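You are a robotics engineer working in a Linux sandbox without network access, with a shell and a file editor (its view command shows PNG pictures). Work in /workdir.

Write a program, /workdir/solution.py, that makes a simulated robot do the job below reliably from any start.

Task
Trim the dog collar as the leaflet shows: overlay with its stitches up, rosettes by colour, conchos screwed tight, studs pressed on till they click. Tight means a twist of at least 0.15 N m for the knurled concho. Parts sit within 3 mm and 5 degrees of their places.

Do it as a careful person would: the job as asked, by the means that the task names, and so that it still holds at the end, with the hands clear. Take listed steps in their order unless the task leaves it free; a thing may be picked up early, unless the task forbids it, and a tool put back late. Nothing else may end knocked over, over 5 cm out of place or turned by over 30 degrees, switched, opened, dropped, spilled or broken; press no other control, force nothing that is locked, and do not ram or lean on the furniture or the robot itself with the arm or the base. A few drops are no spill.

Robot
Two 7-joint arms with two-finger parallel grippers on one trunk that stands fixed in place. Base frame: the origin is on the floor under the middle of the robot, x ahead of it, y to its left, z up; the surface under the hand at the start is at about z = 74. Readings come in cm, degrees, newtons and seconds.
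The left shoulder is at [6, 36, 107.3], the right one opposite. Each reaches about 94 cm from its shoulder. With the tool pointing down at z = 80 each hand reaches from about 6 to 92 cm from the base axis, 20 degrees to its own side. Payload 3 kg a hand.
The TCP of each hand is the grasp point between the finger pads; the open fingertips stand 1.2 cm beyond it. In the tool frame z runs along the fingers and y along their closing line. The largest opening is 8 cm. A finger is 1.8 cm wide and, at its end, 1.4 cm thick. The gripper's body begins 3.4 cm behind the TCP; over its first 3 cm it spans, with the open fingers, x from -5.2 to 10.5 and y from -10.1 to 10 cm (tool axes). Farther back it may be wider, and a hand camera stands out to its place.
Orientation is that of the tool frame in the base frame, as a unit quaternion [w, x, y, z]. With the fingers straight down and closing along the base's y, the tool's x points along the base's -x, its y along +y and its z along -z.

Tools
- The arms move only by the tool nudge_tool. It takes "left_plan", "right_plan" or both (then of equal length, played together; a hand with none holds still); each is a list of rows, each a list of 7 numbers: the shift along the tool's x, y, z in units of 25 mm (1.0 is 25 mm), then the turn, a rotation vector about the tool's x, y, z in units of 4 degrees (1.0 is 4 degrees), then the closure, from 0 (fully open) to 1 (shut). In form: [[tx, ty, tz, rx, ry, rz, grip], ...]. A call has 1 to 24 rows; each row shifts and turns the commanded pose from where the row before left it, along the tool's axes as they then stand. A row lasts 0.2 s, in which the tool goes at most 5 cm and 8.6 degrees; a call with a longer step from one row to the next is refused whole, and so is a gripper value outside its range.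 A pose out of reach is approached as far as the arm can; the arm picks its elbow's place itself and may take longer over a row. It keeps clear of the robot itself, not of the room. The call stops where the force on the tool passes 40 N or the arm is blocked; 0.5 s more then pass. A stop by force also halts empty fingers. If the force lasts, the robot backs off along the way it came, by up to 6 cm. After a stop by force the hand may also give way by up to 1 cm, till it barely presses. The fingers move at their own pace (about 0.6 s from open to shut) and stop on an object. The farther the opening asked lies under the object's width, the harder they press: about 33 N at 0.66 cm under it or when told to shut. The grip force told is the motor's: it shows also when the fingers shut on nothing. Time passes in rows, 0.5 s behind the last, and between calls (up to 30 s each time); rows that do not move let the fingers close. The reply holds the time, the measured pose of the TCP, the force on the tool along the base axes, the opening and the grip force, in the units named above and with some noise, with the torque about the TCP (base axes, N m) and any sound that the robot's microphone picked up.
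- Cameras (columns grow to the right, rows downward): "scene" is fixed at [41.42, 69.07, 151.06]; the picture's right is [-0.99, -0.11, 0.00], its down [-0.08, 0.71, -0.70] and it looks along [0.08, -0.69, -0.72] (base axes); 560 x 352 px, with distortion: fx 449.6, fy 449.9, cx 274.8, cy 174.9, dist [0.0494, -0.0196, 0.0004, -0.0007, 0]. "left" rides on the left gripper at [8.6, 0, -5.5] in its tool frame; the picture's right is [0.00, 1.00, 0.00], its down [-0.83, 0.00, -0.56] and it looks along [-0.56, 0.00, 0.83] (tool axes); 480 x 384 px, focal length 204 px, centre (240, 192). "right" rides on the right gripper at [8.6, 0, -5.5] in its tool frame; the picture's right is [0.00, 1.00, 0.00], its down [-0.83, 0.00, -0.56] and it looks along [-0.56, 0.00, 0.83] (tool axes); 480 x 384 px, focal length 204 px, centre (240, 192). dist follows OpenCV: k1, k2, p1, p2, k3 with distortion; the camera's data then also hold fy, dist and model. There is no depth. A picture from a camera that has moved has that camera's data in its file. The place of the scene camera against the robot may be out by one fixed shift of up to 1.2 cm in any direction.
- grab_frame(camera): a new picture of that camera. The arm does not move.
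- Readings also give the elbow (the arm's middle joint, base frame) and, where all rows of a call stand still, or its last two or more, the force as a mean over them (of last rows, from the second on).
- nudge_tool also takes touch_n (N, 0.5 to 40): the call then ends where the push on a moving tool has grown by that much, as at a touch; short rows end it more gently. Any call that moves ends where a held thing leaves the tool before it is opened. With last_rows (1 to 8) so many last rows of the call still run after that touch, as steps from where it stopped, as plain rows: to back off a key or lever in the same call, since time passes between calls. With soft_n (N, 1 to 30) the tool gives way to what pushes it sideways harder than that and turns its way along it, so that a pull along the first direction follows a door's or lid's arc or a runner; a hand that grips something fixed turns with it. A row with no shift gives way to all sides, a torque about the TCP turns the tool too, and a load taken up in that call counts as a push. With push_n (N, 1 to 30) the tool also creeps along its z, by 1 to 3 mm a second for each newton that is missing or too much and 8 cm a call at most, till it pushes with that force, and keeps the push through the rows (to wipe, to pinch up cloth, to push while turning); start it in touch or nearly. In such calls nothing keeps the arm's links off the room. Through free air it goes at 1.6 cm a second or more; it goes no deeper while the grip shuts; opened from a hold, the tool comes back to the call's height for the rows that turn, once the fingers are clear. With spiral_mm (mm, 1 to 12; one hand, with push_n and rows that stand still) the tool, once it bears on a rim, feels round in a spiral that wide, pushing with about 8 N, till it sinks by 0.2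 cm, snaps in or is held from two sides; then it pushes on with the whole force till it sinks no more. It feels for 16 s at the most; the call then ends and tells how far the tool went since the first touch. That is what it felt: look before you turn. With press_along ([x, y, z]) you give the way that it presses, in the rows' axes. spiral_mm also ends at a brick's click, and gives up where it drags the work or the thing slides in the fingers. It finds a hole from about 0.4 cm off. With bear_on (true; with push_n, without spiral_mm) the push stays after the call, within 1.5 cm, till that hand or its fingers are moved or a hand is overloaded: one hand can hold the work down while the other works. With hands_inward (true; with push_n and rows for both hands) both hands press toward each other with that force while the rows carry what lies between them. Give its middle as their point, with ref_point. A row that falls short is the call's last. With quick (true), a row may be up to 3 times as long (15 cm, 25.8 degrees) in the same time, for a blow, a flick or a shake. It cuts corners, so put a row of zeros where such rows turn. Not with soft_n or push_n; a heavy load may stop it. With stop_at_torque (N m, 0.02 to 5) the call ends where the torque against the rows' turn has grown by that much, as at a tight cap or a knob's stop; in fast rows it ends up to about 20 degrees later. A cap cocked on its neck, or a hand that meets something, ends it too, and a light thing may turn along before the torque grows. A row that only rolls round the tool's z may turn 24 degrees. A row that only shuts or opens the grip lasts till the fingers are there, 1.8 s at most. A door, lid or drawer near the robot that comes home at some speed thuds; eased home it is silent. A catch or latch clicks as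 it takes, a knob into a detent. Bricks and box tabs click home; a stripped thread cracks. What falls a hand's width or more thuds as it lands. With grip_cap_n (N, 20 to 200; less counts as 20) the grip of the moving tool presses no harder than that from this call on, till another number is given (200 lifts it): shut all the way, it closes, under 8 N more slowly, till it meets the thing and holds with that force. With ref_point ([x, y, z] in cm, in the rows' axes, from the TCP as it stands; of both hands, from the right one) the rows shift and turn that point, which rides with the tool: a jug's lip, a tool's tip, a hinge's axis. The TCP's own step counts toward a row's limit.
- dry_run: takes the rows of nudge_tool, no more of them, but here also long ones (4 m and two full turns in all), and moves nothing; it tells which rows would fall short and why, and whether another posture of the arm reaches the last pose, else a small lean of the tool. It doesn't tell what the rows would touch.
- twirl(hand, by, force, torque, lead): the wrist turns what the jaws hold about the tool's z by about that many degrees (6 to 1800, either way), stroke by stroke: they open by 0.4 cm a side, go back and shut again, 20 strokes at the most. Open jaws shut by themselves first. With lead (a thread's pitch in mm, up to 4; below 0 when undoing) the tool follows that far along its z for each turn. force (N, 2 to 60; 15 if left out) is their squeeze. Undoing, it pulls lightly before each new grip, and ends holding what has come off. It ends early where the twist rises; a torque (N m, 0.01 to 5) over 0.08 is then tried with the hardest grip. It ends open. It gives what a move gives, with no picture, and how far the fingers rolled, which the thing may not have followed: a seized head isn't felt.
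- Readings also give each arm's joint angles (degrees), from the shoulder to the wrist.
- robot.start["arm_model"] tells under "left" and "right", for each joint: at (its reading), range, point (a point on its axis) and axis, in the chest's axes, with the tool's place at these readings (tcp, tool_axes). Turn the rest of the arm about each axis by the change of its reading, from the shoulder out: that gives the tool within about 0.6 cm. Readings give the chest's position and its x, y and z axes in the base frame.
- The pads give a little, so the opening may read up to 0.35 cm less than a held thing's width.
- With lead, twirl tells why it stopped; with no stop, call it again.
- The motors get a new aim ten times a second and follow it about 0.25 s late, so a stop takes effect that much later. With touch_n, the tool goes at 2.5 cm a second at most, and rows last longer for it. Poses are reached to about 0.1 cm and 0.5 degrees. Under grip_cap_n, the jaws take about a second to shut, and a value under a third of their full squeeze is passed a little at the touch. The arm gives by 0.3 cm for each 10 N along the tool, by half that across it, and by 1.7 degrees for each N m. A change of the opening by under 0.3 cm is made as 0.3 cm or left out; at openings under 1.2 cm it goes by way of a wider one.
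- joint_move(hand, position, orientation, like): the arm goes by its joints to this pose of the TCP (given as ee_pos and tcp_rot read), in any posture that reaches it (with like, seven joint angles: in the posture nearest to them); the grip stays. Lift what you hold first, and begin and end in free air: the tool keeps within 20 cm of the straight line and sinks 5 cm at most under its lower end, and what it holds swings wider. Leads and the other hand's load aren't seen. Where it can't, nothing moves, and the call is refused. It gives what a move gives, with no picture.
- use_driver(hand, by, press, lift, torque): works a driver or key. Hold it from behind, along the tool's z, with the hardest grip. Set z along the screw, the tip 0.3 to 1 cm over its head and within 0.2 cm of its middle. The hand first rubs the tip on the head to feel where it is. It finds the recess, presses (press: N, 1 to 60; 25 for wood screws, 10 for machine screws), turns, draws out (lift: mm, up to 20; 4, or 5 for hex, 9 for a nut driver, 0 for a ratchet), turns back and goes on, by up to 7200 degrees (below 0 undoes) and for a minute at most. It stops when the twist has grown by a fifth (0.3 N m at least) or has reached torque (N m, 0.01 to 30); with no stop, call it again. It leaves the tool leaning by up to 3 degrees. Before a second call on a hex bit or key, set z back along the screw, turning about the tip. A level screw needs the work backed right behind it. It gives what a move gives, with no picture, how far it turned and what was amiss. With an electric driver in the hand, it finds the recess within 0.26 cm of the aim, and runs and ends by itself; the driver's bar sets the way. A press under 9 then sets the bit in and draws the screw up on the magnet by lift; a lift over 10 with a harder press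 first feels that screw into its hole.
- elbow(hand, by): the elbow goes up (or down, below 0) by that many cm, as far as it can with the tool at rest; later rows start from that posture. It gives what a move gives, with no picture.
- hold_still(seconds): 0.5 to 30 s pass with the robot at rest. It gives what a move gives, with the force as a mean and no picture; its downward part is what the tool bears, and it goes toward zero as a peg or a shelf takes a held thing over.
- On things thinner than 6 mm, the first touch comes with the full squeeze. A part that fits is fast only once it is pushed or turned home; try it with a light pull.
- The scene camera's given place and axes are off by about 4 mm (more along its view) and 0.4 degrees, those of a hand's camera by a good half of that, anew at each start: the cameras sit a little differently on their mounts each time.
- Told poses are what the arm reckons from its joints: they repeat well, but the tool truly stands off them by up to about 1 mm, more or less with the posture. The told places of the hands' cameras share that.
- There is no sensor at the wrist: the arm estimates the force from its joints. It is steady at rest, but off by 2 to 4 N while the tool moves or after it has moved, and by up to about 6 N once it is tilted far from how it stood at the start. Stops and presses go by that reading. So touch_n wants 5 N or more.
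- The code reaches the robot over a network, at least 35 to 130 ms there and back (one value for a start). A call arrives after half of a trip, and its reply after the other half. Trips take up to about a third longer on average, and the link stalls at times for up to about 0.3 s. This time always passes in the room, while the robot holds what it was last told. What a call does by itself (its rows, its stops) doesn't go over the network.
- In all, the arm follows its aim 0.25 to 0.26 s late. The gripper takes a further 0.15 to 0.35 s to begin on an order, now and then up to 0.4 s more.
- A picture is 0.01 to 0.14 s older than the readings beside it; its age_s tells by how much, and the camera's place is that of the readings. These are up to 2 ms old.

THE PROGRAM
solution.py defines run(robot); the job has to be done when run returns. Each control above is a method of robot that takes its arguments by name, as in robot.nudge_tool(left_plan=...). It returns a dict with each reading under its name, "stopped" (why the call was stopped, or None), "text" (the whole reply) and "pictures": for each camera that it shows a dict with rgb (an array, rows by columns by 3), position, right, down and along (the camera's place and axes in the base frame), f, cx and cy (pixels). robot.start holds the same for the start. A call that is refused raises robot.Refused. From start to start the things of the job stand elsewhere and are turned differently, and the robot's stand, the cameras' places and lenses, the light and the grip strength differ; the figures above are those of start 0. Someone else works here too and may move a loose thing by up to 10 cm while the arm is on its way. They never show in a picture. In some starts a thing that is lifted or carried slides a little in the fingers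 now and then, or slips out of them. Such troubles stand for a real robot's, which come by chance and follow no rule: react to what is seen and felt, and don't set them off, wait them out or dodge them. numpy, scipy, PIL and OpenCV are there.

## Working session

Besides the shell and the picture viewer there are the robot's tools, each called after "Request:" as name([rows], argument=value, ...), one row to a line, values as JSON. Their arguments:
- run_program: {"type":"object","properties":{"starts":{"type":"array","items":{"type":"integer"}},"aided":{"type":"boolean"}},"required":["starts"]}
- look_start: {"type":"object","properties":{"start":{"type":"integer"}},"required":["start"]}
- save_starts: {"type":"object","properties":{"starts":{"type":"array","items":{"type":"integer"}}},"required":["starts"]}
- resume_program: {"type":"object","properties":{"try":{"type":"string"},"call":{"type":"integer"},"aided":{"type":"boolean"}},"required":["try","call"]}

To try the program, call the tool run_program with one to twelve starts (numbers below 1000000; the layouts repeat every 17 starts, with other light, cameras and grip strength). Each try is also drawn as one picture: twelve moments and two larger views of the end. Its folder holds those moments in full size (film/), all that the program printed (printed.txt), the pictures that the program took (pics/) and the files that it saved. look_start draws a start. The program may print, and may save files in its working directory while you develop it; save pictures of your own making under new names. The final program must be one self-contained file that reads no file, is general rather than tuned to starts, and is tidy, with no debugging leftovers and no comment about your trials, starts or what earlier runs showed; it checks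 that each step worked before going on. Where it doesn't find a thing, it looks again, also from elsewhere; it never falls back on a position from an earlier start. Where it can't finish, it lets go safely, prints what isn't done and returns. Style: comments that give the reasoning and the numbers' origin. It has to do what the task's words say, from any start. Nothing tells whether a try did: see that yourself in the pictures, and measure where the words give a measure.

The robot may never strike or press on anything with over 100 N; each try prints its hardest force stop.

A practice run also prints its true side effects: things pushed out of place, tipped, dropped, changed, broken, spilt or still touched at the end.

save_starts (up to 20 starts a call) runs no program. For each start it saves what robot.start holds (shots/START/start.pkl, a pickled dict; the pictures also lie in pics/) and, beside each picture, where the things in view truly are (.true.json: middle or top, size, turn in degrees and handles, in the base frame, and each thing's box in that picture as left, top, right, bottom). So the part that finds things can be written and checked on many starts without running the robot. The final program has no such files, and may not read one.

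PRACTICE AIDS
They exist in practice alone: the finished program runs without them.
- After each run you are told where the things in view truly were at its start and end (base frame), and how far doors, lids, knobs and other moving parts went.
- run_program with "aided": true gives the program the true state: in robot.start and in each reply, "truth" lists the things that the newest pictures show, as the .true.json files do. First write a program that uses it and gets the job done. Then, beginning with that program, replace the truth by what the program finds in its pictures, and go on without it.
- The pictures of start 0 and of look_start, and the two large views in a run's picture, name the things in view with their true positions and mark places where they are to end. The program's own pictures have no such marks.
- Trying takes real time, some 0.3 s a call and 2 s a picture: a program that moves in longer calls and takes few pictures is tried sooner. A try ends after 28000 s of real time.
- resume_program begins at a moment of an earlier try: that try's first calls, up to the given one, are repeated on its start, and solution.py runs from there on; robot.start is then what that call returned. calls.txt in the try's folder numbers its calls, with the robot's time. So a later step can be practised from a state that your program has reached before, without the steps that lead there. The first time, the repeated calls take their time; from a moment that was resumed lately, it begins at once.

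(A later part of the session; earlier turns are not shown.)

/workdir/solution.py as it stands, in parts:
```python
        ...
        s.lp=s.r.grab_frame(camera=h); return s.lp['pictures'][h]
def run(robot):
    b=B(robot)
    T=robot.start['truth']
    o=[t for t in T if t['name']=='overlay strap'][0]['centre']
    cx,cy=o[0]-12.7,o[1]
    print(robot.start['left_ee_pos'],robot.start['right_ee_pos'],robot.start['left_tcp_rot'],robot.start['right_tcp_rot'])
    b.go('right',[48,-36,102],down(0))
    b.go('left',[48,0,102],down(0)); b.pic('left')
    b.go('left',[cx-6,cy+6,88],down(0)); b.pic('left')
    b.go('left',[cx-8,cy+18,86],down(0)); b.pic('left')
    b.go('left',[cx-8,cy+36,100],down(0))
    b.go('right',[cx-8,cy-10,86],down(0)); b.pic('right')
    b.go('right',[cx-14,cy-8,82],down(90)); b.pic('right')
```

Request:
run_program(starts=[0,1,2,3,4,5,6,7,8], aided=true)

```text
start 0: the program ran to its end; ended at 14 s after 12 calls; force stops 0; side effects: none; picture: runs/004_start0/film.png
truly, at the start (base frame, cm): overlay strap middle [69.7, 1.5, 76.3], turned -90.0 degrees; teal leather rosette middle [64.0, 23.5, 76.4], turned -90.0 degrees; red leather rosette middle [64.0, -12.5, 76.4], turned -90.0 degrees; cream leather rosette middle [64.0, -20.5, 76.4], turned -90.0 degrees; red leather rosette middle [64.0, 15.5, 76.4], turned -90.0 degrees; teal leather rosette middle [64.0, 7.5, 76.4], turned -90.0 degrees; knurled concho middle [46.6, 29.5, 76.1], turned 13.0 degrees; knurled concho middle [48.8, 21.5, 76.1], turned -82.0 degrees; knurled concho middle [47.8, 12.7, 76.1], turned 148.0 degrees; knurled concho middle [36.1, 18.4, 74.7], turned 6.0 degrees; knurled concho middle [37.4, 7.2, 75.2], turned -47.0 degrees;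 brass stud middle [46.7, -3.8, 76.0], turned -57.0 degrees; brass stud middle [50.0, -11.5, 76.0], turned 90.0 degrees; brass stud middle [50.0, -16.5, 76.0], turned 90.0 degrees; brass stud middle [39.3, -5.4, 76.0], turned 14.0 degrees; brass stud middle [43.9, -13.1, 76.0], turned 75.0 degrees
truly, at the end (base frame, cm): overlay strap middle [69.7, 1.5, 76.3], turned -90.0 degrees; teal leather rosette middle [64.0, 23.5, 76.4], turned -90.0 degrees; red leather rosette middle [64.0, -12.5, 76.4], turned -90.0 degrees; red leather rosette middle [64.0, 15.5, 76.4], turned -90.0 degrees; teal leather rosette middle [64.0, 7.5, 76.4], turned -90.0 degrees; knurled concho middle [46.6, 29.5, 76.1], turned 13.0 degrees; knurled concho middle [48.8, 21.5, 76.1], turned -82.0 degrees; knurled concho middle [47.8, 12.7, 76.1], turned 148.0 degrees; knurled concho middle [36.1, 18.4, 74.7], turned 6.0 degrees; knurled concho middle [37.4, 7.2, 75.2], turned -47.0 degrees; brass stud middle [46.7, -3.8, 76.0], turned -57.0 degrees; brass stud middle [50.0, -11.5, 76.0], turned 90.0 degrees; brass stud middle [50.0, -16.5, 76.0], turned 90.0 degrees; brass stud middle [39.3, -5.4, 76.0], turned 14.0 degrees; brass stud middle [43.9, -13.1, 76.0], turned 75.0 degrees; brass stud middle [38.9, -16.8, 76.0], turned 91.0 degrees
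[65.76, 22.24, 103.59] [55.54, -28.98, 99.86] [0.0, 0.0, 1.0, 0.0] [0.0, 0.0, 1.0, 0.0]
right go [ 48. -36. 102.] err [-0.02 -0.05 -0.08] [ 0.11 -0.11  0.  ] F [-0.4, 1.0, 0.9] w 8.0 0.1 stop None pics [] t 1.2 real 1.2
left go [ 48.   0. 102.] err [ 0.04 -0.02 -0.05] [ 0.11 -0.11  0.11] F [-0.1, 0.7, -1.4] w 8.0 0.0 stop None pics [] t 3.4 real 1.9
left go [51.   7.5 88. ] err [-0.08  0.    0.04] [0.   0.11 0.  ] F [-0.4, 0.3, 0.6] w 8.0 0.0 stop None pics [] t 5.2 real 1.4
left go [49.  19.5 86. ] err [-0.02  0.    0.02] [-0.11  0.   -0.11] F [0.6, -1.7, -1.3] w 8.0 0.1 stop None pics [] t 6.7 real 1.2
left go [ 49.   37.5 100. ] err [ 0.03 -0.01 -0.03] [-0.23  0.    0.  ] F [-1.5, -0.7, -1.6] w 8.0 0.0 stop None pics [] t 8.7 real 1.4
right go [49.  -8.5 86. ] err [-0.05  0.09  0.02] [-0.23  0.    0.  ] F [-1.1, 0.2, 2.1] w 8.0 0.0 stop None pics [] t 10.9 real 1.7
right go [43.  -6.5 82. ] err [ 0.   -0.09  0.04] [ 0.08 -0.08  0.32] F [1.0, -1.1, 1.3] w 8.0 0.1 stop None pics [] t 14.1 real 2.4

start 1: the program ran to its end; ended at 14 s after 12 calls; force stops 0; side effects: none; picture: runs/004_start1/film.png
truly, at the start (base frame, cm): overlay strap middle [69.7, 1.5, 76.3], turned -90.0 degrees; teal leather rosette middle [64.0, 23.5, 76.4], turned -90.0 degrees; red leather rosette middle [64.0, -12.5, 76.4], turned -90.0 degrees; cream leather rosette middle [64.0, -20.5, 76.4], turned -90.0 degrees; red leather rosette middle [64.0, 15.5, 76.4], turned -90.0 degrees; teal leather rosette middle [64.0, 7.5, 76.4], turned -90.0 degrees; knurled concho middle [46.0, 22.2, 76.1], turned -18.0 degrees; knurled concho middle [48.8, 15.8, 76.1], turned 43.0 degrees; knurled concho middle [49.1, 6.9, 76.1], turned -148.0 degrees; knurled concho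 middle [40.4, 19.4, 76.1], turned -84.0 degrees; knurled concho middle [37.4, 13.4, 75.3], turned 52.0 degrees; brass stud middle [51.7, -3.7, 76.0], turned -87.0 degrees; brass stud middle [47.5, -12.1, 76.0], turned -59.0 degrees; brass stud middle [52.1, -16.7, 76.0], turned 98.0 degrees; brass stud middle [41.4, -4.5, 76.0], turned 90.0 degrees; brass stud middle [44.5, -11.5, 76.0], turned 90.0 degrees
truly, at the end (base frame, cm): overlay strap middle [69.7, 1.5, 76.3], turned -90.0 degrees; teal leather rosette middle [64.0, 23.5, 76.4], turned -90.0 degrees; red leather rosette middle [64.0, -12.5, 76.4], turned -90.0 degrees; cream leather rosette middle [64.0, -20.5, 76.4], turned -90.0 degrees; red leather rosette middle [64.0, 15.5, 76.4], turned -90.0 degrees; teal leather rosette middle [64.0, 7.5, 76.4], turned -90.0 degrees; knurled concho middle [46.0, 22.2, 76.1], turned -18.0 degrees; knurled concho middle [48.8, 15.8, 76.1], turned 43.0 degrees; knurled concho middle [49.1, 6.9, 76.1], turned -148.0 degrees; knurled concho middle [40.4, 19.4, 76.1], turned -84.0 degrees; knurled concho middle [37.4, 13.4, 75.3], turned 52.0 degrees; brass stud middle [51.7, -3.7, 76.0], turned -87.0 degrees; brass stud middle [47.5, -12.1, 76.0], turned -59.0 degrees; brass stud middle [52.1, -16.7, 76.0], turned 98.0 degrees; brass stud middle [41.4, -4.5, 76.0], turned 90.0 degrees; brass stud middle [44.5, -11.5, 76.0], turned 90.0 degrees
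[50.87, 18.99, 105.31] [62.6, -27.39, 102.97] [0.001, 0.001, 1.0, 0.0] [0.0, 0.0, 1.0, 0.0]
right go [ 48. -36. 102.] err [-0.03 -0.01  0.  ] [ 0.11 -0.23  0.  ] F [-0.4, 0.2, -0.7] w 8.01 0.0 stop None pics [] t 1.6 real 1.5
left go [ 48.   0. 102.] err [ 0.01 -0.04 -0.09] [ 0.11  0.   -0.11] F [0.3, 1.4, 1.8] w 8.01 0.0 stop None pics [] t 3.3 real 1.6
left go [51.   7.5 88. ] err [0.01 0.03 0.11] [-0.11  0.   -0.11] F [1.1, 0.9, 2.4] w 8.01 0.0 stop None pics [] t 4.9 real 1.4
left go [49.  19.5 86. ] err [-0.05 -0.05  0.  ] [-0.23 -0.11 -0.11] F [1.8, 0.8, 0.2] w 8.01 0.1 stop None pics [] t 6.4 real 2.3
left go [ 49.   37.5 100. ] err [-0.14  0.    0.05] [ 0.11 -0.11  0.23] F [3.2, 1.0, -0.5] w 8.01 0.0 stop None pics [] t 8.4 real 2.0
right go [49.  -8.5 86. ] err [-0.05 -0.04  0.08] [-0.23  0.11 -0.11] F [-1.3, -1.2, -0.4] w 8.01 0.0 stop None pics [] t 10.6 real 2.2
right go [43.  -6.5 82. ] err [ 0.02  0.07 -0.06] [-0.   -0.16  0.32] F [-0.2, -1.9, -0.2] w 8.01 0.0 stop None pics [] t 13.6 real 2.8

start 2: the program ran to its end; ended at 14 s after 12 calls; force stops 0; side effects: none; picture: runs/004_start2/film.png
truly, at the start (base frame, cm): overlay strap middle [74.7, -8.5, 76.3], turned -90.0 degrees; teal leather rosette middle [69.0, 13.5, 76.4], turned -90.0 degrees; red leather rosette middle [69.0, -22.5, 76.4], turned -90.0 degrees; cream leather rosette middle [69.0, -30.5, 76.4], turned -90.0 degrees; red leather rosette middle [69.0, 5.5, 76.4], turned -90.0 degrees; teal leather rosette middle [69.0, -2.5, 76.4], turned -90.0 degrees; knurled concho middle [53.9, 17.1, 76.1], turned -40.0 degrees; knurled concho middle [55.1, 11.0, 76.1], turned -128.0 degrees; knurled concho middle [55.1, -2.5, 76.1], turned -40.0 degrees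; knurled concho middle [43.7, 10.9, 76.1], turned -104.0 degrees; knurled concho middle [48.8, -4.1, 76.1], turned 65.0 degrees; brass stud middle [57.4, -17.8, 76.0], turned 8.0 degrees; brass stud middle [51.6, -21.5, 76.0], turned 67.0 degrees; brass stud middle [56.7, -27.1, 76.0], turned -159.0 degrees; brass stud middle [44.2, -19.7, 76.0], turned 92.0 degrees; brass stud middle [40.7, -24.6, 74.6], turned -65.0 degrees
truly, at the end (base frame, cm): overlay strap middle [74.7, -8.5, 76.3], turned -90.0 degrees; teal leather rosette middle [69.0, 13.5, 76.4], turned -90.0 degrees; red leather rosette middle [69.0, -22.5, 76.4], turned -90.0 degrees; red leather rosette middle [69.0, 5.5, 76.4], turned -90.0 degrees; teal leather rosette middle [69.0, -2.5, 76.4], turned -90.0 degrees; knurled concho middle [53.9, 17.1, 76.1], turned -40.0 degrees; knurled concho middle [55.1, 11.0, 76.1], turned -128.0 degrees; knurled concho middle [55.1, -2.5, 76.1], turned -40.0 degrees; knurled concho middle [43.7, 10.9, 76.1], turned -104.0 degrees; knurled concho middle [48.8, -4.1, 76.1], turned 65.0 degrees; brass stud middle [57.4, -17.8, 76.0], turned 8.0 degrees; brass stud middle [51.6, -21.5, 76.0], turned 67.0 degrees; brass stud middle [56.7, -27.1, 76.0], turned -159.0 degrees; brass stud middle [44.2, -19.7, 76.0], turned 92.0 degrees; brass stud middle [40.7, -24.6, 74.6], turned -65.0 degrees; brass stud middle [46.2, -26.7, 76.0], turned -76.0 degrees
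[56.87, 14.7, 106.28] [58.02, -36.99, 109.5] [0.0, -0.001, 1.0, 0.0] [0.0, 0.0, 1.0, 0.0]
right go [ 48. -36. 102.] err [-0.07 -0.03 -0.03] [ 0.   -0.11  0.  ] F [1.6, 0.8, 1.6] w 7.99 0.0 stop None pics [] t 1.4 real 1.6
left go [ 48.   0. 102.] err [-0.07 -0.05  0.  ] [ 0.11 -0.11  0.11] F [2.2, 1.7, -0.3] w 7.99 0.0 stop None pics [] t 2.9 real 1.6
left go [56.  -2.5 88. ] err [ 0.03 -0.03 -0.01] [0.   0.11 0.  ] F [1.2, -1.3, -0.4] w 7.99 0.1 stop None pics [] t 4.5 real 1.6
left go [54.   9.5 86. ] err [ 0.02  0.02 -0.01] [-0.23 -0.11  0.  ] F [-1.1, -1.1, -2.0] w 7.99 0.0 stop None pics [] t 6.0 real 1.6
left go [ 54.   27.5 100. ] err [ 0.    0.01 -0.04] [-0.11  0.    0.11] F [1.1, -1.2, -1.6] w 7.99 0.0 stop None pics [] t 7.8 real 1.7
right go [ 54.  -18.5  86. ] err [-0.02 -0.04  0.01] [0. 0. 0.] F [1.2, 0.4, 0.4] w 7.99 0.0 stop None pics [] t 10.5 real 2.4
right go [ 48.  -16.5  82. ] err [-0.06  0.03  0.08] [ 0.08  0.08 -0.08] F [1.8, 1.0, 3.0] w 7.99 0.1 stop None pics [] t 14.3 real 3.1

start 3: the program ran to its end; ended at 16 s after 12 calls; force stops 0; side effects: none; picture: runs/004_start3/film.png
truly, at the start (base frame, cm): overlay strap middle [74.7, 6.5, 76.3], turned -90.0 degrees; teal leather rosette middle [69.0, 28.5, 76.4], turned -90.0 degrees; red leather rosette middle [69.0, -7.5, 76.4], turned -90.0 degrees; cream leather rosette middle [69.0, -15.5, 76.4], turned -90.0 degrees; red leather rosette middle [69.0, 20.5, 76.4], turned -90.0 degrees; teal leather rosette middle [69.0, 12.5, 76.4], turned -90.0 degrees; knurled concho middle [52.7, 34.9, 76.1], turned 119.0 degrees; knurled concho middle [52.4, 24.3, 76.1], turned -90.0 degrees; knurled concho middle [51.2, 11.7, 76.1], turned 78.0 degrees; knurled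 concho middle [46.4, 22.1, 76.1], turned -123.0 degrees; knurled concho middle [46.3, 16.4, 76.1], turned 72.0 degrees; brass stud middle [53.6, 1.7, 76.0], turned 80.0 degrees; brass stud middle [54.3, -8.5, 76.0], turned 168.0 degrees; brass stud middle [55.0, -11.5, 76.0], turned 90.0 degrees; brass stud middle [44.7, 0.0, 76.0], turned -176.0 degrees; brass stud middle [44.7, -3.6, 76.0], turned 100.0 degrees
truly, at the end (base frame, cm): overlay strap middle [74.7, 6.5, 76.3], turned -90.0 degrees; teal leather rosette middle [69.0, 28.5, 76.4], turned -90.0 degrees; red leather rosette middle [69.0, -7.5, 76.4], turned -90.0 degrees; cream leather rosette middle [69.0, -15.5, 76.4], turned -90.0 degrees; red leather rosette middle [69.0, 20.5, 76.4], turned -90.0 degrees; teal leather rosette middle [69.0, 12.5, 76.4], turned -90.0 degrees; knurled concho middle [52.7, 34.9, 76.1], turned 119.0 degrees; knurled concho middle [52.4, 24.3, 76.1], turned -90.0 degrees; knurled concho middle [51.2, 11.7, 76.1], turned 78.0 degrees; knurled concho middle [46.4, 22.1, 76.1], turned -123.0 degrees; knurled concho middle [46.3, 16.4, 76.1], turned 72.0 degrees; brass stud middle [53.6, 1.7, 76.0], turned 80.0 degrees; brass stud middle [54.3, -8.5, 76.0], turned 168.0 degrees; brass stud middle [55.0, -11.5, 76.0], turned 90.0 degrees; brass stud middle [44.7, 0.0, 76.0], turned -176.0 degrees; brass stud middle [44.7, -3.6, 76.0], turned 100.0 degrees
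[54.92, 27.44, 104.41] [60.62, -22.3, 98.81] [0.0, 0.0, 1.0, 0.0] [0.0, -0.001, 1.0, 0.0]
right go [ 48. -36. 102.] err [-0.06 -0.02  0.02] [ 0.11 -0.23  0.11] F [1.9, -0.4, -0.6] w 7.99 0.1 stop None pics [] t 1.6 real 1.6
left go [ 48.   0. 102.] err [ 0.08 -0.09  0.01] [0.23 0.   0.11] F [-2.0, 0.7, 2.2] w 7.99 0.1 stop None pics [] t 3.7 real 2.2
left go [56.  12.5 88. ] err [-0.03 -0.01 -0.09] [-0.23  0.   -0.11] F [-0.9, -0.5, 1.6] w 7.99 0.0 stop None pics [] t 5.5 real 1.9
left go [54.  24.5 86. ] err [ 0.03 -0.01  0.09] [-0.34 -0.23 -0.11] F [0.8, -1.4, 2.5] w 7.99 0.1 stop None pics [] t 7.0 real 1.4
left go [ 54.   42.5 100. ] err [-0.06 -0.06  0.04] [0.23 0.11 0.34] F [-0.8, 0.2, 1.6] w 7.99 0.1 stop None pics [] t 8.8 real 1.8
right go [54.  -3.5 86. ] err [ 0.02 -0.13  0.02] [0.   0.   0.11] F [0.8, -0.6, -1.2] w 7.99 0.0 stop None pics [] t 12.1 real 3.4
right go [48.  -1.5 82. ] err [0.01 0.1  0.04] [-0.24  0.08 -0.16] F [1.3, -0.2, -2.0] w 7.99 0.1 stop None pics [] t 15.9 real 3.0

start 4: the program ran to its end; ended at 14 s after 12 calls; force stops 0; side effects: none; picture: runs/004_start4/film.png
truly, at the start (base frame, cm): overlay strap middle [79.7, -3.5, 76.3], turned -90.0 degrees; teal leather rosette middle [74.0, 18.5, 76.4], turned -90.0 degrees; red leather rosette middle [74.0, -17.5, 76.4], turned -90.0 degrees; cream leather rosette middle [74.0, -25.5, 76.4], turned -90.0 degrees; red leather rosette middle [74.0, 10.5, 76.4], turned -90.0 degrees; teal leather rosette middle [74.0, 2.5, 76.4], turned -90.0 degrees; knurled concho middle [60.0, 18.5, 76.1], turned 90.0 degrees; knurled concho middle [60.0, 12.5, 76.1], turned 90.0 degrees; knurled concho middle [60.3, -1.7, 76.1], turned 6.0 degrees; knurled concho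 middle [53.4, 9.5, 76.1], turned -151.0 degrees; knurled concho middle [57.8, 5.3, 76.1], turned -29.0 degrees; brass stud middle [61.4, -13.0, 76.0], turned -103.0 degrees; brass stud middle [60.0, -16.5, 76.0], turned 90.0 degrees; brass stud middle [60.3, -20.2, 76.0], turned -169.0 degrees; brass stud middle [56.5, -13.9, 76.0], turned -92.0 degrees; brass stud middle [55.7, -18.2, 76.0], turned -2.0 degrees
truly, at the end (base frame, cm): overlay strap middle [79.7, -3.5, 76.3], turned -90.0 degrees; teal leather rosette middle [74.0, 18.5, 76.4], turned -90.0 degrees; red leather rosette middle [74.0, -17.5, 76.4], turned -90.0 degrees; cream leather rosette middle [74.0, -25.5, 76.4], turned -90.0 degrees; red leather rosette middle [74.0, 10.5, 76.4], turned -90.0 degrees; teal leather rosette middle [74.0, 2.5, 76.4], turned -90.0 degrees; knurled concho middle [60.0, 18.5, 76.1], turned 90.0 degrees; knurled concho middle [60.0, 12.5, 76.1], turned 90.0 degrees; knurled concho middle [60.3, -1.7, 76.1], turned 6.0 degrees; knurled concho middle [53.4, 9.5, 76.1], turned -151.0 degrees; knurled concho middle [57.8, 5.3, 76.1], turned -29.0 degrees; brass stud middle [61.4, -13.0, 76.0], turned -103.0 degrees; brass stud middle [60.0, -16.5, 76.0], turned 90.0 degrees; brass stud middle [60.3, -20.2, 76.0], turned -169.0 degrees; brass stud middle [56.5, -13.9, 76.0], turned -92.0 degrees; brass stud middle [55.7, -18.2, 76.0], turned -2.0 degrees
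[62.2, 23.16, 101.94] [51.21, -22.58, 109.07] [0.0, 0.0, 1.0, 0.0] [-0.001, 0.0, 1.0, 0.0]
right go [ 48. -36. 102.] err [ 0.03 -0.01  0.01] [0.11 0.11 0.11] F [0.4, 3.9, 0.0] w 8.0 0.0 stop None pics [] t 1.4 real 1.1
left go [ 48.   0. 102.] err [ 0.02 -0.02  0.  ] [ 0.23 -0.11  0.11] F [-0.3, 1.8, -1.0] w 8.0 0.1 stop None pics [] t 3.4 real 1.5
left go [61.   2.5 88. ] err [-0.08 -0.07  0.03] [-0.23  0.23 -0.11] F [-2.5, 1.6, 1.0] w 8.0 0.0 stop None pics [] t 5.1 real 1.4
left go [59.  14.5 86. ] err [0.02 0.   0.09] [-0.34 -0.11 -0.11] F [-1.5, 2.6, -0.4] w 8.0 0.0 stop None pics [] t 6.6 real 1.3
left go [ 59.   32.5 100. ] err [-0.01  0.01 -0.03] [0.23 0.   0.34] F [0.3, 1.1, -1.2] w 8.0 0.1 stop None pics [] t 8.5 real 1.6
right go [ 59.  -13.5  86. ] err [-0.02 -0.03 -0.09] [-0.23  0.34 -0.11] F [0.3, 0.6, -0.7] w 8.0 0.1 stop None pics [] t 10.7 real 1.6
right go [ 53.  -11.5  82. ] err [-0.02  0.07 -0.06] [ 0.08 -0.24  0.32] F [0.0, 0.9, 0.6] w 8.0 0.1 stop None pics [] t 13.8 real 2.4

start 5: the program ran to its end; ended at 15 s after 12 calls; force stops 0; side effects: none; picture: runs/004_start5/film.png
truly, at the start (base frame, cm): overlay strap middle [64.7, 1.5, 76.3], turned -90.0 degrees; teal leather rosette middle [59.0, 23.5, 76.4], turned -90.0 degrees; red leather rosette middle [59.0, -12.5, 76.4], turned -90.0 degrees; cream leather rosette middle [59.0, -20.5, 76.4], turned -90.0 degrees; red leather rosette middle [59.0, 15.5, 76.4], turned -90.0 degrees; teal leather rosette middle [59.0, 7.5, 76.4], turned -90.0 degrees; knurled concho middle [45.7, 31.0, 76.1], turned -113.0 degrees; knurled concho middle [41.5, 16.6, 76.1], turned 86.0 degrees; knurled concho middle [46.3, 11.5, 76.1], turned 54.0 degrees; knurled concho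 middle [32.5, 17.9, 75.2], turned 81.0 degrees; knurled concho middle [34.9, 12.1, 76.1], turned 78.0 degrees; brass stud middle [45.0, -6.5, 76.0], turned 90.0 degrees; brass stud middle [43.4, -11.3, 76.0], turned 9.0 degrees; brass stud middle [45.0, -16.5, 76.0], turned 90.0 degrees; dog collar middle [52.0, 0.9, 76.3], turned -90.0 degrees; collar board middle [50.5, 1.5, 75.3], turned -90.0 degrees
truly, at the end (base frame, cm): overlay strap middle [64.7, 1.5, 76.3], turned -90.0 degrees; teal leather rosette middle [59.0, 23.5, 76.4], turned -90.0 degrees; red leather rosette middle [59.0, -12.5, 76.4], turned -90.0 degrees; cream leather rosette middle [59.0, -20.5, 76.4], turned -90.0 degrees; red leather rosette middle [59.0, 15.5, 76.4], turned -90.0 degrees; teal leather rosette middle [59.0, 7.5, 76.4], turned -90.0 degrees; knurled concho middle [45.7, 31.0, 76.1], turned -113.0 degrees; knurled concho middle [41.5, 16.6, 76.1], turned 86.0 degrees; knurled concho middle [46.3, 11.5, 76.1], turned 54.0 degrees; knurled concho middle [32.5, 17.9, 75.2], turned 81.0 degrees; knurled concho middle [34.9, 12.1, 76.1], turned 78.0 degrees; brass stud middle [45.0, -6.5, 76.0], turned 90.0 degrees; brass stud middle [43.4, -11.3, 76.0], turned 9.0 degrees; brass stud middle [45.0, -16.5, 76.0], turned 90.0 degrees; brass stud middle [32.8, -4.6, 74.6], turned -70.0 degrees; brass stud middle [32.8, -14.6, 74.6], turned -30.0 degrees
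[56.37, 21.63, 100.01] [56.85, -17.35, 103.42] [0.0, -0.001, 1.0, 0.0] [0.0, 0.0, 1.0, 0.0]
right go [ 48. -36. 102.] err [-0.07 -0.02  0.03] [ 0.23 -0.11  0.  ] F [1.1, 1.5, -0.4] w 8.0 0.0 stop None pics [] t 1.8 real 1.5
left go [ 48.   0. 102.] err [-0.01  0.04 -0.07] [0.   0.   0.11] F [0.7, 0.1, 0.0] w 8.0 0.1 stop None pics [] t 4.2 real 1.8
left go [46.   7.5 88. ] err [ 0.04 -0.02  0.1 ] [0.   0.   0.11] F [0.6, 0.5, -0.8] w 8.0 0.0 stop None pics [] t 6.4 real 1.9
left go [44.  19.5 86. ] err [-0.05  0.06 -0.04] [ 0.11 -0.23 -0.46] F [-0.8, 0.2, -0.1] w 8.0 0.0 stop None pics [] t 7.9 real 1.2
left go [ 44.   37.5 100. ] err [ 0.03 -0.1   0.01] [-0.23  0.11  0.23] F [-0.4, -0.1, -1.6] w 8.0 0.0 stop None pics [] t 9.7 real 1.5
right go [44.  -8.5 86. ] err [-0.03  0.08 -0.07] [-0.23  0.   -0.11] F [0.7, -0.2, 0.5] w 8.0 0.0 stop None pics [] t 12.0 real 1.7
right go [38.  -6.5 82. ] err [ 0.01 -0.11  0.02] [ 0.32 -0.16  0.16] F [0.6, -0.1, 0.6] w 8.0 0.0 stop None pics [] t 15.0 real 2.2

start 6: the program ran to its end; ended at 13 s after 12 calls; force stops 0; side effects: none; picture: runs/004_start6/film.png
truly, at the start (base frame, cm): overlay strap middle [64.7, -3.5, 76.3], turned -90.0 degrees; teal leather rosette middle [59.0, 18.5, 76.4], turned -90.0 degrees; red leather rosette middle [59.0, -17.5, 76.4], turned -90.0 degrees; cream leather rosette middle [59.0, -25.5, 76.4], turned -90.0 degrees; red leather rosette middle [59.0, 10.5, 76.4], turned -90.0 degrees; teal leather rosette middle [59.0, 2.5, 76.4], turned -90.0 degrees; knurled concho middle [44.3, 24.6, 76.1], turned 93.0 degrees; knurled concho middle [45.0, 12.5, 76.1], turned 90.0 degrees; knurled concho middle [44.6, 4.5, 76.1], turned 161.0 degrees; knurled concho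 middle [36.8, 15.6, 76.1], turned 36.0 degrees; knurled concho middle [35.8, 3.6, 76.1], turned 170.0 degrees; brass stud middle [46.6, -13.0, 76.0], turned 25.0 degrees; brass stud middle [46.7, -18.0, 76.0], turned -94.0 degrees; brass stud middle [45.0, -21.5, 76.0], turned 90.0 degrees; brass stud middle [35.9, -13.6, 76.0], turned -54.0 degrees; brass stud middle [34.3, -18.5, 76.0], turned 4.0 degrees
truly, at the end (base frame, cm): overlay strap middle [64.7, -3.5, 76.3], turned -90.0 degrees; teal leather rosette middle [59.0, 18.5, 76.4], turned -90.0 degrees; red leather rosette middle [59.0, -17.5, 76.4], turned -90.0 degrees; cream leather rosette middle [59.0, -25.5, 76.4], turned -90.0 degrees; red leather rosette middle [59.0, 10.5, 76.4], turned -90.0 degrees; teal leather rosette middle [59.0, 2.5, 76.4], turned -90.0 degrees; knurled concho middle [44.3, 24.6, 76.1], turned 93.0 degrees; knurled concho middle [45.0, 12.5, 76.1], turned 90.0 degrees; knurled concho middle [44.6, 4.5, 76.1], turned 161.0 degrees; knurled concho middle [36.8, 15.6, 76.1], turned 36.0 degrees; knurled concho middle [35.8, 3.6, 76.1], turned 170.0 degrees; brass stud middle [46.6, -13.0, 76.0], turned 25.0 degrees; brass stud middle [46.7, -18.0, 76.0], turned -94.0 degrees; brass stud middle [45.0, -21.5, 76.0], turned 90.0 degrees; brass stud middle [35.9, -13.6, 76.0], turned -54.0 degrees; brass stud middle [34.3, -18.5, 76.0], turned 4.0 degrees
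[51.42, 22.35, 101.22] [58.53, -32.33, 101.29] [0.0, 0.0, 1.0, 0.0] [0.0, 0.0, 1.0, 0.0]
right go [ 48. -36. 102.] err [-0.04 -0.05 -0.1 ] [ 0.11 -0.23  0.  ] F [0.2, -1.9, -0.3] w 8.0 0.1 stop None pics [] t 1.2 real 0.9
left go [ 48.   0. 102.] err [-0.07  0.02  0.01] [0.23 0.   0.11] F [0.7, 1.6, 0.8] w 8.0 0.1 stop None pics [] t 2.9 real 1.2
left go [46.   2.5 88. ] err [ 0.05 -0.09  0.03] [-0.23  0.   -0.11] F [-0.4, -1.0, 1.1] w 8.0 0.0 stop None pics [] t 4.3 real 1.3
left go [44.  14.5 86. ] err [0.03 0.07 0.04] [ 0.11 -0.34  0.  ] F [0.4, -1.6, -0.7] w 8.0 0.2 stop None pics [] t 6.0 real 1.4
left go [ 44.   32.5 100. ] err [-0.02 -0.01 -0.11] [-0.34  0.11 -0.23] F [-0.1, -1.1, -0.4] w 8.0 0.2 stop None pics [] t 7.8 real 1.4
right go [ 44.  -13.5  86. ] err [ 0.02 -0.03  0.03] [-0.11  0.11  0.  ] F [0.5, 0.1, 2.6] w 8.0 0.0 stop None pics [] t 9.9 real 1.6
right go [ 38.  -11.5  82. ] err [ 0.04 -0.01  0.01] [-0.24 -0.08  0.16] F [-0.8, -1.1, 1.9] w 8.0 0.1 stop None pics [] t 12.9 real 2.4

start 7: the program ran to its end; ended at 15 s after 12 calls; force stops 0; side effects: none; picture: runs/004_start7/film.png
truly, at the start (base frame, cm): overlay strap middle [69.7, 6.5, 76.3], turned -90.0 degrees; teal leather rosette middle [64.0, 28.5, 76.4], turned -90.0 degrees; red leather rosette middle [64.0, -7.5, 76.4], turned -90.0 degrees; cream leather rosette middle [64.0, -15.5, 76.4], turned -90.0 degrees; red leather rosette middle [64.0, 20.5, 76.4], turned -90.0 degrees; teal leather rosette middle [64.0, 12.5, 76.4], turned -90.0 degrees; knurled concho middle [46.8, 28.7, 76.1], turned 11.0 degrees; knurled concho middle [48.8, 20.9, 76.1], turned 17.0 degrees; knurled concho middle [50.9, 14.9, 76.1], turned 104.0 degrees; knurled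 concho middle [39.1, 21.2, 76.1], turned -57.0 degrees; knurled concho middle [43.4, 13.3, 76.1], turned -51.0 degrees; brass stud middle [50.6, 2.3, 76.0], turned -97.0 degrees; brass stud middle [50.0, -6.5, 76.0], turned 90.0 degrees; brass stud middle [51.5, -12.2, 76.0], turned 23.0 degrees; brass stud middle [37.8, 0.9, 74.6], turned -134.0 degrees; brass stud middle [44.5, -6.5, 76.0], turned 90.0 degrees
truly, at the end (base frame, cm): overlay strap middle [69.7, 6.5, 76.3], turned -90.0 degrees; teal leather rosette middle [64.0, 28.5, 76.4], turned -90.0 degrees; red leather rosette middle [64.0, -7.5, 76.4], turned -90.0 degrees; cream leather rosette middle [64.0, -15.5, 76.4], turned -90.0 degrees; red leather rosette middle [64.0, 20.5, 76.4], turned -90.0 degrees; teal leather rosette middle [64.0, 12.5, 76.4], turned -90.0 degrees; knurled concho middle [46.8, 28.7, 76.1], turned 11.0 degrees; knurled concho middle [48.8, 20.9, 76.1], turned 17.0 degrees; knurled concho middle [50.9, 14.9, 76.1], turned 104.0 degrees; knurled concho middle [39.1, 21.2, 76.1], turned -57.0 degrees; knurled concho middle [43.4, 13.3, 76.1], turned -51.0 degrees; brass stud middle [50.6, 2.3, 76.0], turned -97.0 degrees; brass stud middle [50.0, -6.5, 76.0], turned 90.0 degrees; brass stud middle [51.5, -12.2, 76.0], turned 23.0 degrees; brass stud middle [37.8, 0.9, 74.6], turned -134.0 degrees; brass stud middle [44.5, -6.5, 76.0], turned 90.0 degrees
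[55.05, 33.35, 102.56] [60.23, -19.38, 103.87] [0.0, 0.0, 1.0, 0.0] [0.0, 0.0, 1.0, 0.0]
right go [ 48. -36. 102.] err [-0.05 -0.01  0.07] [ 0.11 -0.23  0.11] F [0.2, 1.1, 2.2] w 8.01 0.0 stop None pics [] t 1.8 real 1.5
left go [ 48.   0. 102.] err [-0.03  0.08  0.03] [0.23 0.   0.11] F [0.1, -1.0, -0.3] w 8.01 0.0 stop None pics [] t 4.1 real 1.5
left go [51.  12.5 88. ] err [ 0.08 -0.14 -0.03] [-0.11  0.11 -0.11] F [0.1, -0.2, 0.6] w 8.01 0.0 stop None pics [] t 5.8 real 1.2
left go [49.  24.5 86. ] err [ 0.04  0.   -0.09] [-0.23  0.   -0.11] F [-0.4, -1.9, 0.2] w 8.01 0.0 stop None pics [] t 7.2 real 1.0
left go [ 49.   42.5 100. ] err [-0.13  0.04  0.11] [-0.23  0.   -0.11] F [0.6, 0.7, 0.6] w 8.01 0.0 stop None pics [] t 9.1 real 1.5
right go [49.  -3.5 86. ] err [-0.03 -0.02  0.04] [-0.11  0.    0.  ] F [-0.9, 0.6, 0.8] w 8.01 0.1 stop None pics [] t 11.7 real 2.0
right go [43.  -1.5 82. ] err [ 0.   -0.04 -0.03] [ 0.08 -0.08  0.16] F [-0.5, -0.4, 1.2] w 8.01 0.2 stop None pics [] t 14.7 real 1.7

start 8: the program ran to its end; ended at 13 s after 12 calls; force stops 0; side effects: none; picture: runs/004_start8/film.png
truly, at the start (base frame, cm): overlay strap middle [69.7, -3.5, 76.3], turned -90.0 degrees; teal leather rosette middle [64.0, 18.5, 76.4], turned -90.0 degrees; red leather rosette middle [64.0, -17.5, 76.4], turned -90.0 degrees; cream leather rosette middle [64.0, -25.5, 76.4], turned -90.0 degrees; red leather rosette middle [64.0, 10.5, 76.4], turned -90.0 degrees; teal leather rosette middle [64.0, 2.5, 76.4], turned -90.0 degrees; knurled concho middle [46.8, 18.0, 76.1], turned -108.0 degrees; knurled concho middle [50.0, 12.5, 76.1], turned 90.0 degrees; knurled concho middle [46.7, -1.2, 76.1], turned 170.0 degrees; knurled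 concho middle [43.9, 9.1, 76.1], turned -67.0 degrees; knurled concho middle [40.7, -2.0, 76.1], turned 58.0 degrees; brass stud middle [50.0, -11.5, 76.0], turned 90.0 degrees; brass stud middle [47.2, -18.1, 76.0], turned 11.0 degrees; brass stud middle [50.1, -20.0, 76.0], turned 87.0 degrees; brass stud middle [44.5, -11.5, 76.0], turned 90.0 degrees; brass stud middle [44.5, -16.5, 76.0], turned 90.0 degrees
truly, at the end (base frame, cm): overlay strap middle [69.7, -3.5, 76.3], turned -90.0 degrees; teal leather rosette middle [64.0, 18.5, 76.4], turned -90.0 degrees; red leather rosette middle [64.0, -17.5, 76.4], turned -90.0 degrees; cream leather rosette middle [64.0, -25.5, 76.4], turned -90.0 degrees; red leather rosette middle [64.0, 10.5, 76.4], turned -90.0 degrees; teal leather rosette middle [64.0, 2.5, 76.4], turned -90.0 degrees; knurled concho middle [46.8, 18.0, 76.1], turned -108.0 degrees; knurled concho middle [50.0, 12.5, 76.1], turned 90.0 degrees; knurled concho middle [46.7, -1.2, 76.1], turned 170.0 degrees; knurled concho middle [43.9, 9.1, 76.1], turned -67.0 degrees; knurled concho middle [40.7, -2.0, 76.1], turned 58.0 degrees; brass stud middle [50.0, -11.5, 76.0], turned 90.0 degrees; brass stud middle [47.2, -18.1, 76.0], turned 11.0 degrees; brass stud middle [50.1, -20.0, 76.0], turned 87.0 degrees; brass stud middle [44.5, -11.5, 76.0], turned 90.0 degrees; brass stud middle [44.5, -16.5, 76.0], turned 90.0 degrees
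[58.03, 22.09, 101.91] [54.07, -26.48, 107.96] [0.0, 0.0, 1.0, 0.0] [0.0, -0.001, 1.0, 0.0]
right go [ 48. -36. 102.] err [ 0.01  0.   -0.04] [ 0.11 -0.11  0.11] F [1.7, 0.4, 0.8] w 8.0 0.1 stop None pics [] t 1.4 real 1.3
left go [ 48.   0. 102.] err [-0.03 -0.01  0.02] [ 0.11 -0.11  0.11] F [-0.2, 0.4, 0.5] w 8.0 0.0 stop None pics [] t 3.4 real 1.8
left go [51.   2.5 88. ] err [ 0.05 -0.02 -0.01] [0. 0. 0.] F [0.0, 1.1, 0.5] w 8.0 0.0 stop None pics [] t 4.8 real 1.6
left go [49.  14.5 86. ] err [-0.06 -0.02 -0.12] [-0.23 -0.11  0.  ] F [-0.5, -0.4, 1.1] w 8.0 0.1 stop None pics [] t 6.3 real 1.5
left go [ 49.   32.5 100. ] err [ 0.1  -0.03  0.08] [-0.23  0.11 -0.11] F [0.5, -1.5, 0.6] w 8.0 0.0 stop None pics [] t 8.2 real 2.3
right go [ 49.  -13.5  86. ] err [ 0.03 -0.03  0.02] [-0.23  0.    0.11] F [1.7, -0.4, 0.4] w 8.0 0.1 stop None pics [] t 10.2 real 2.3
right go [ 43.  -11.5  82. ] err [0.06 0.05 0.04] [0.16 0.16 0.  ] F [2.0, -1.2, 0.6] w 8.0 0.0 stop None pics [] t 13.3 real 2.7
```

```bash
cd /workdir; sed -i 's/^def run(robot):/def run(robot):\n    import sys; sys.stdout=open("log.txt","w")/' solution.py; tail -15 solution.py | head -4
```

```text
        s.lp=s.r.grab_frame(camera=h); return s.lp['pictures'][h]
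def run(robot):
    import sys; sys.stdout=open("log.txt","w")
    b=B(robot)
```

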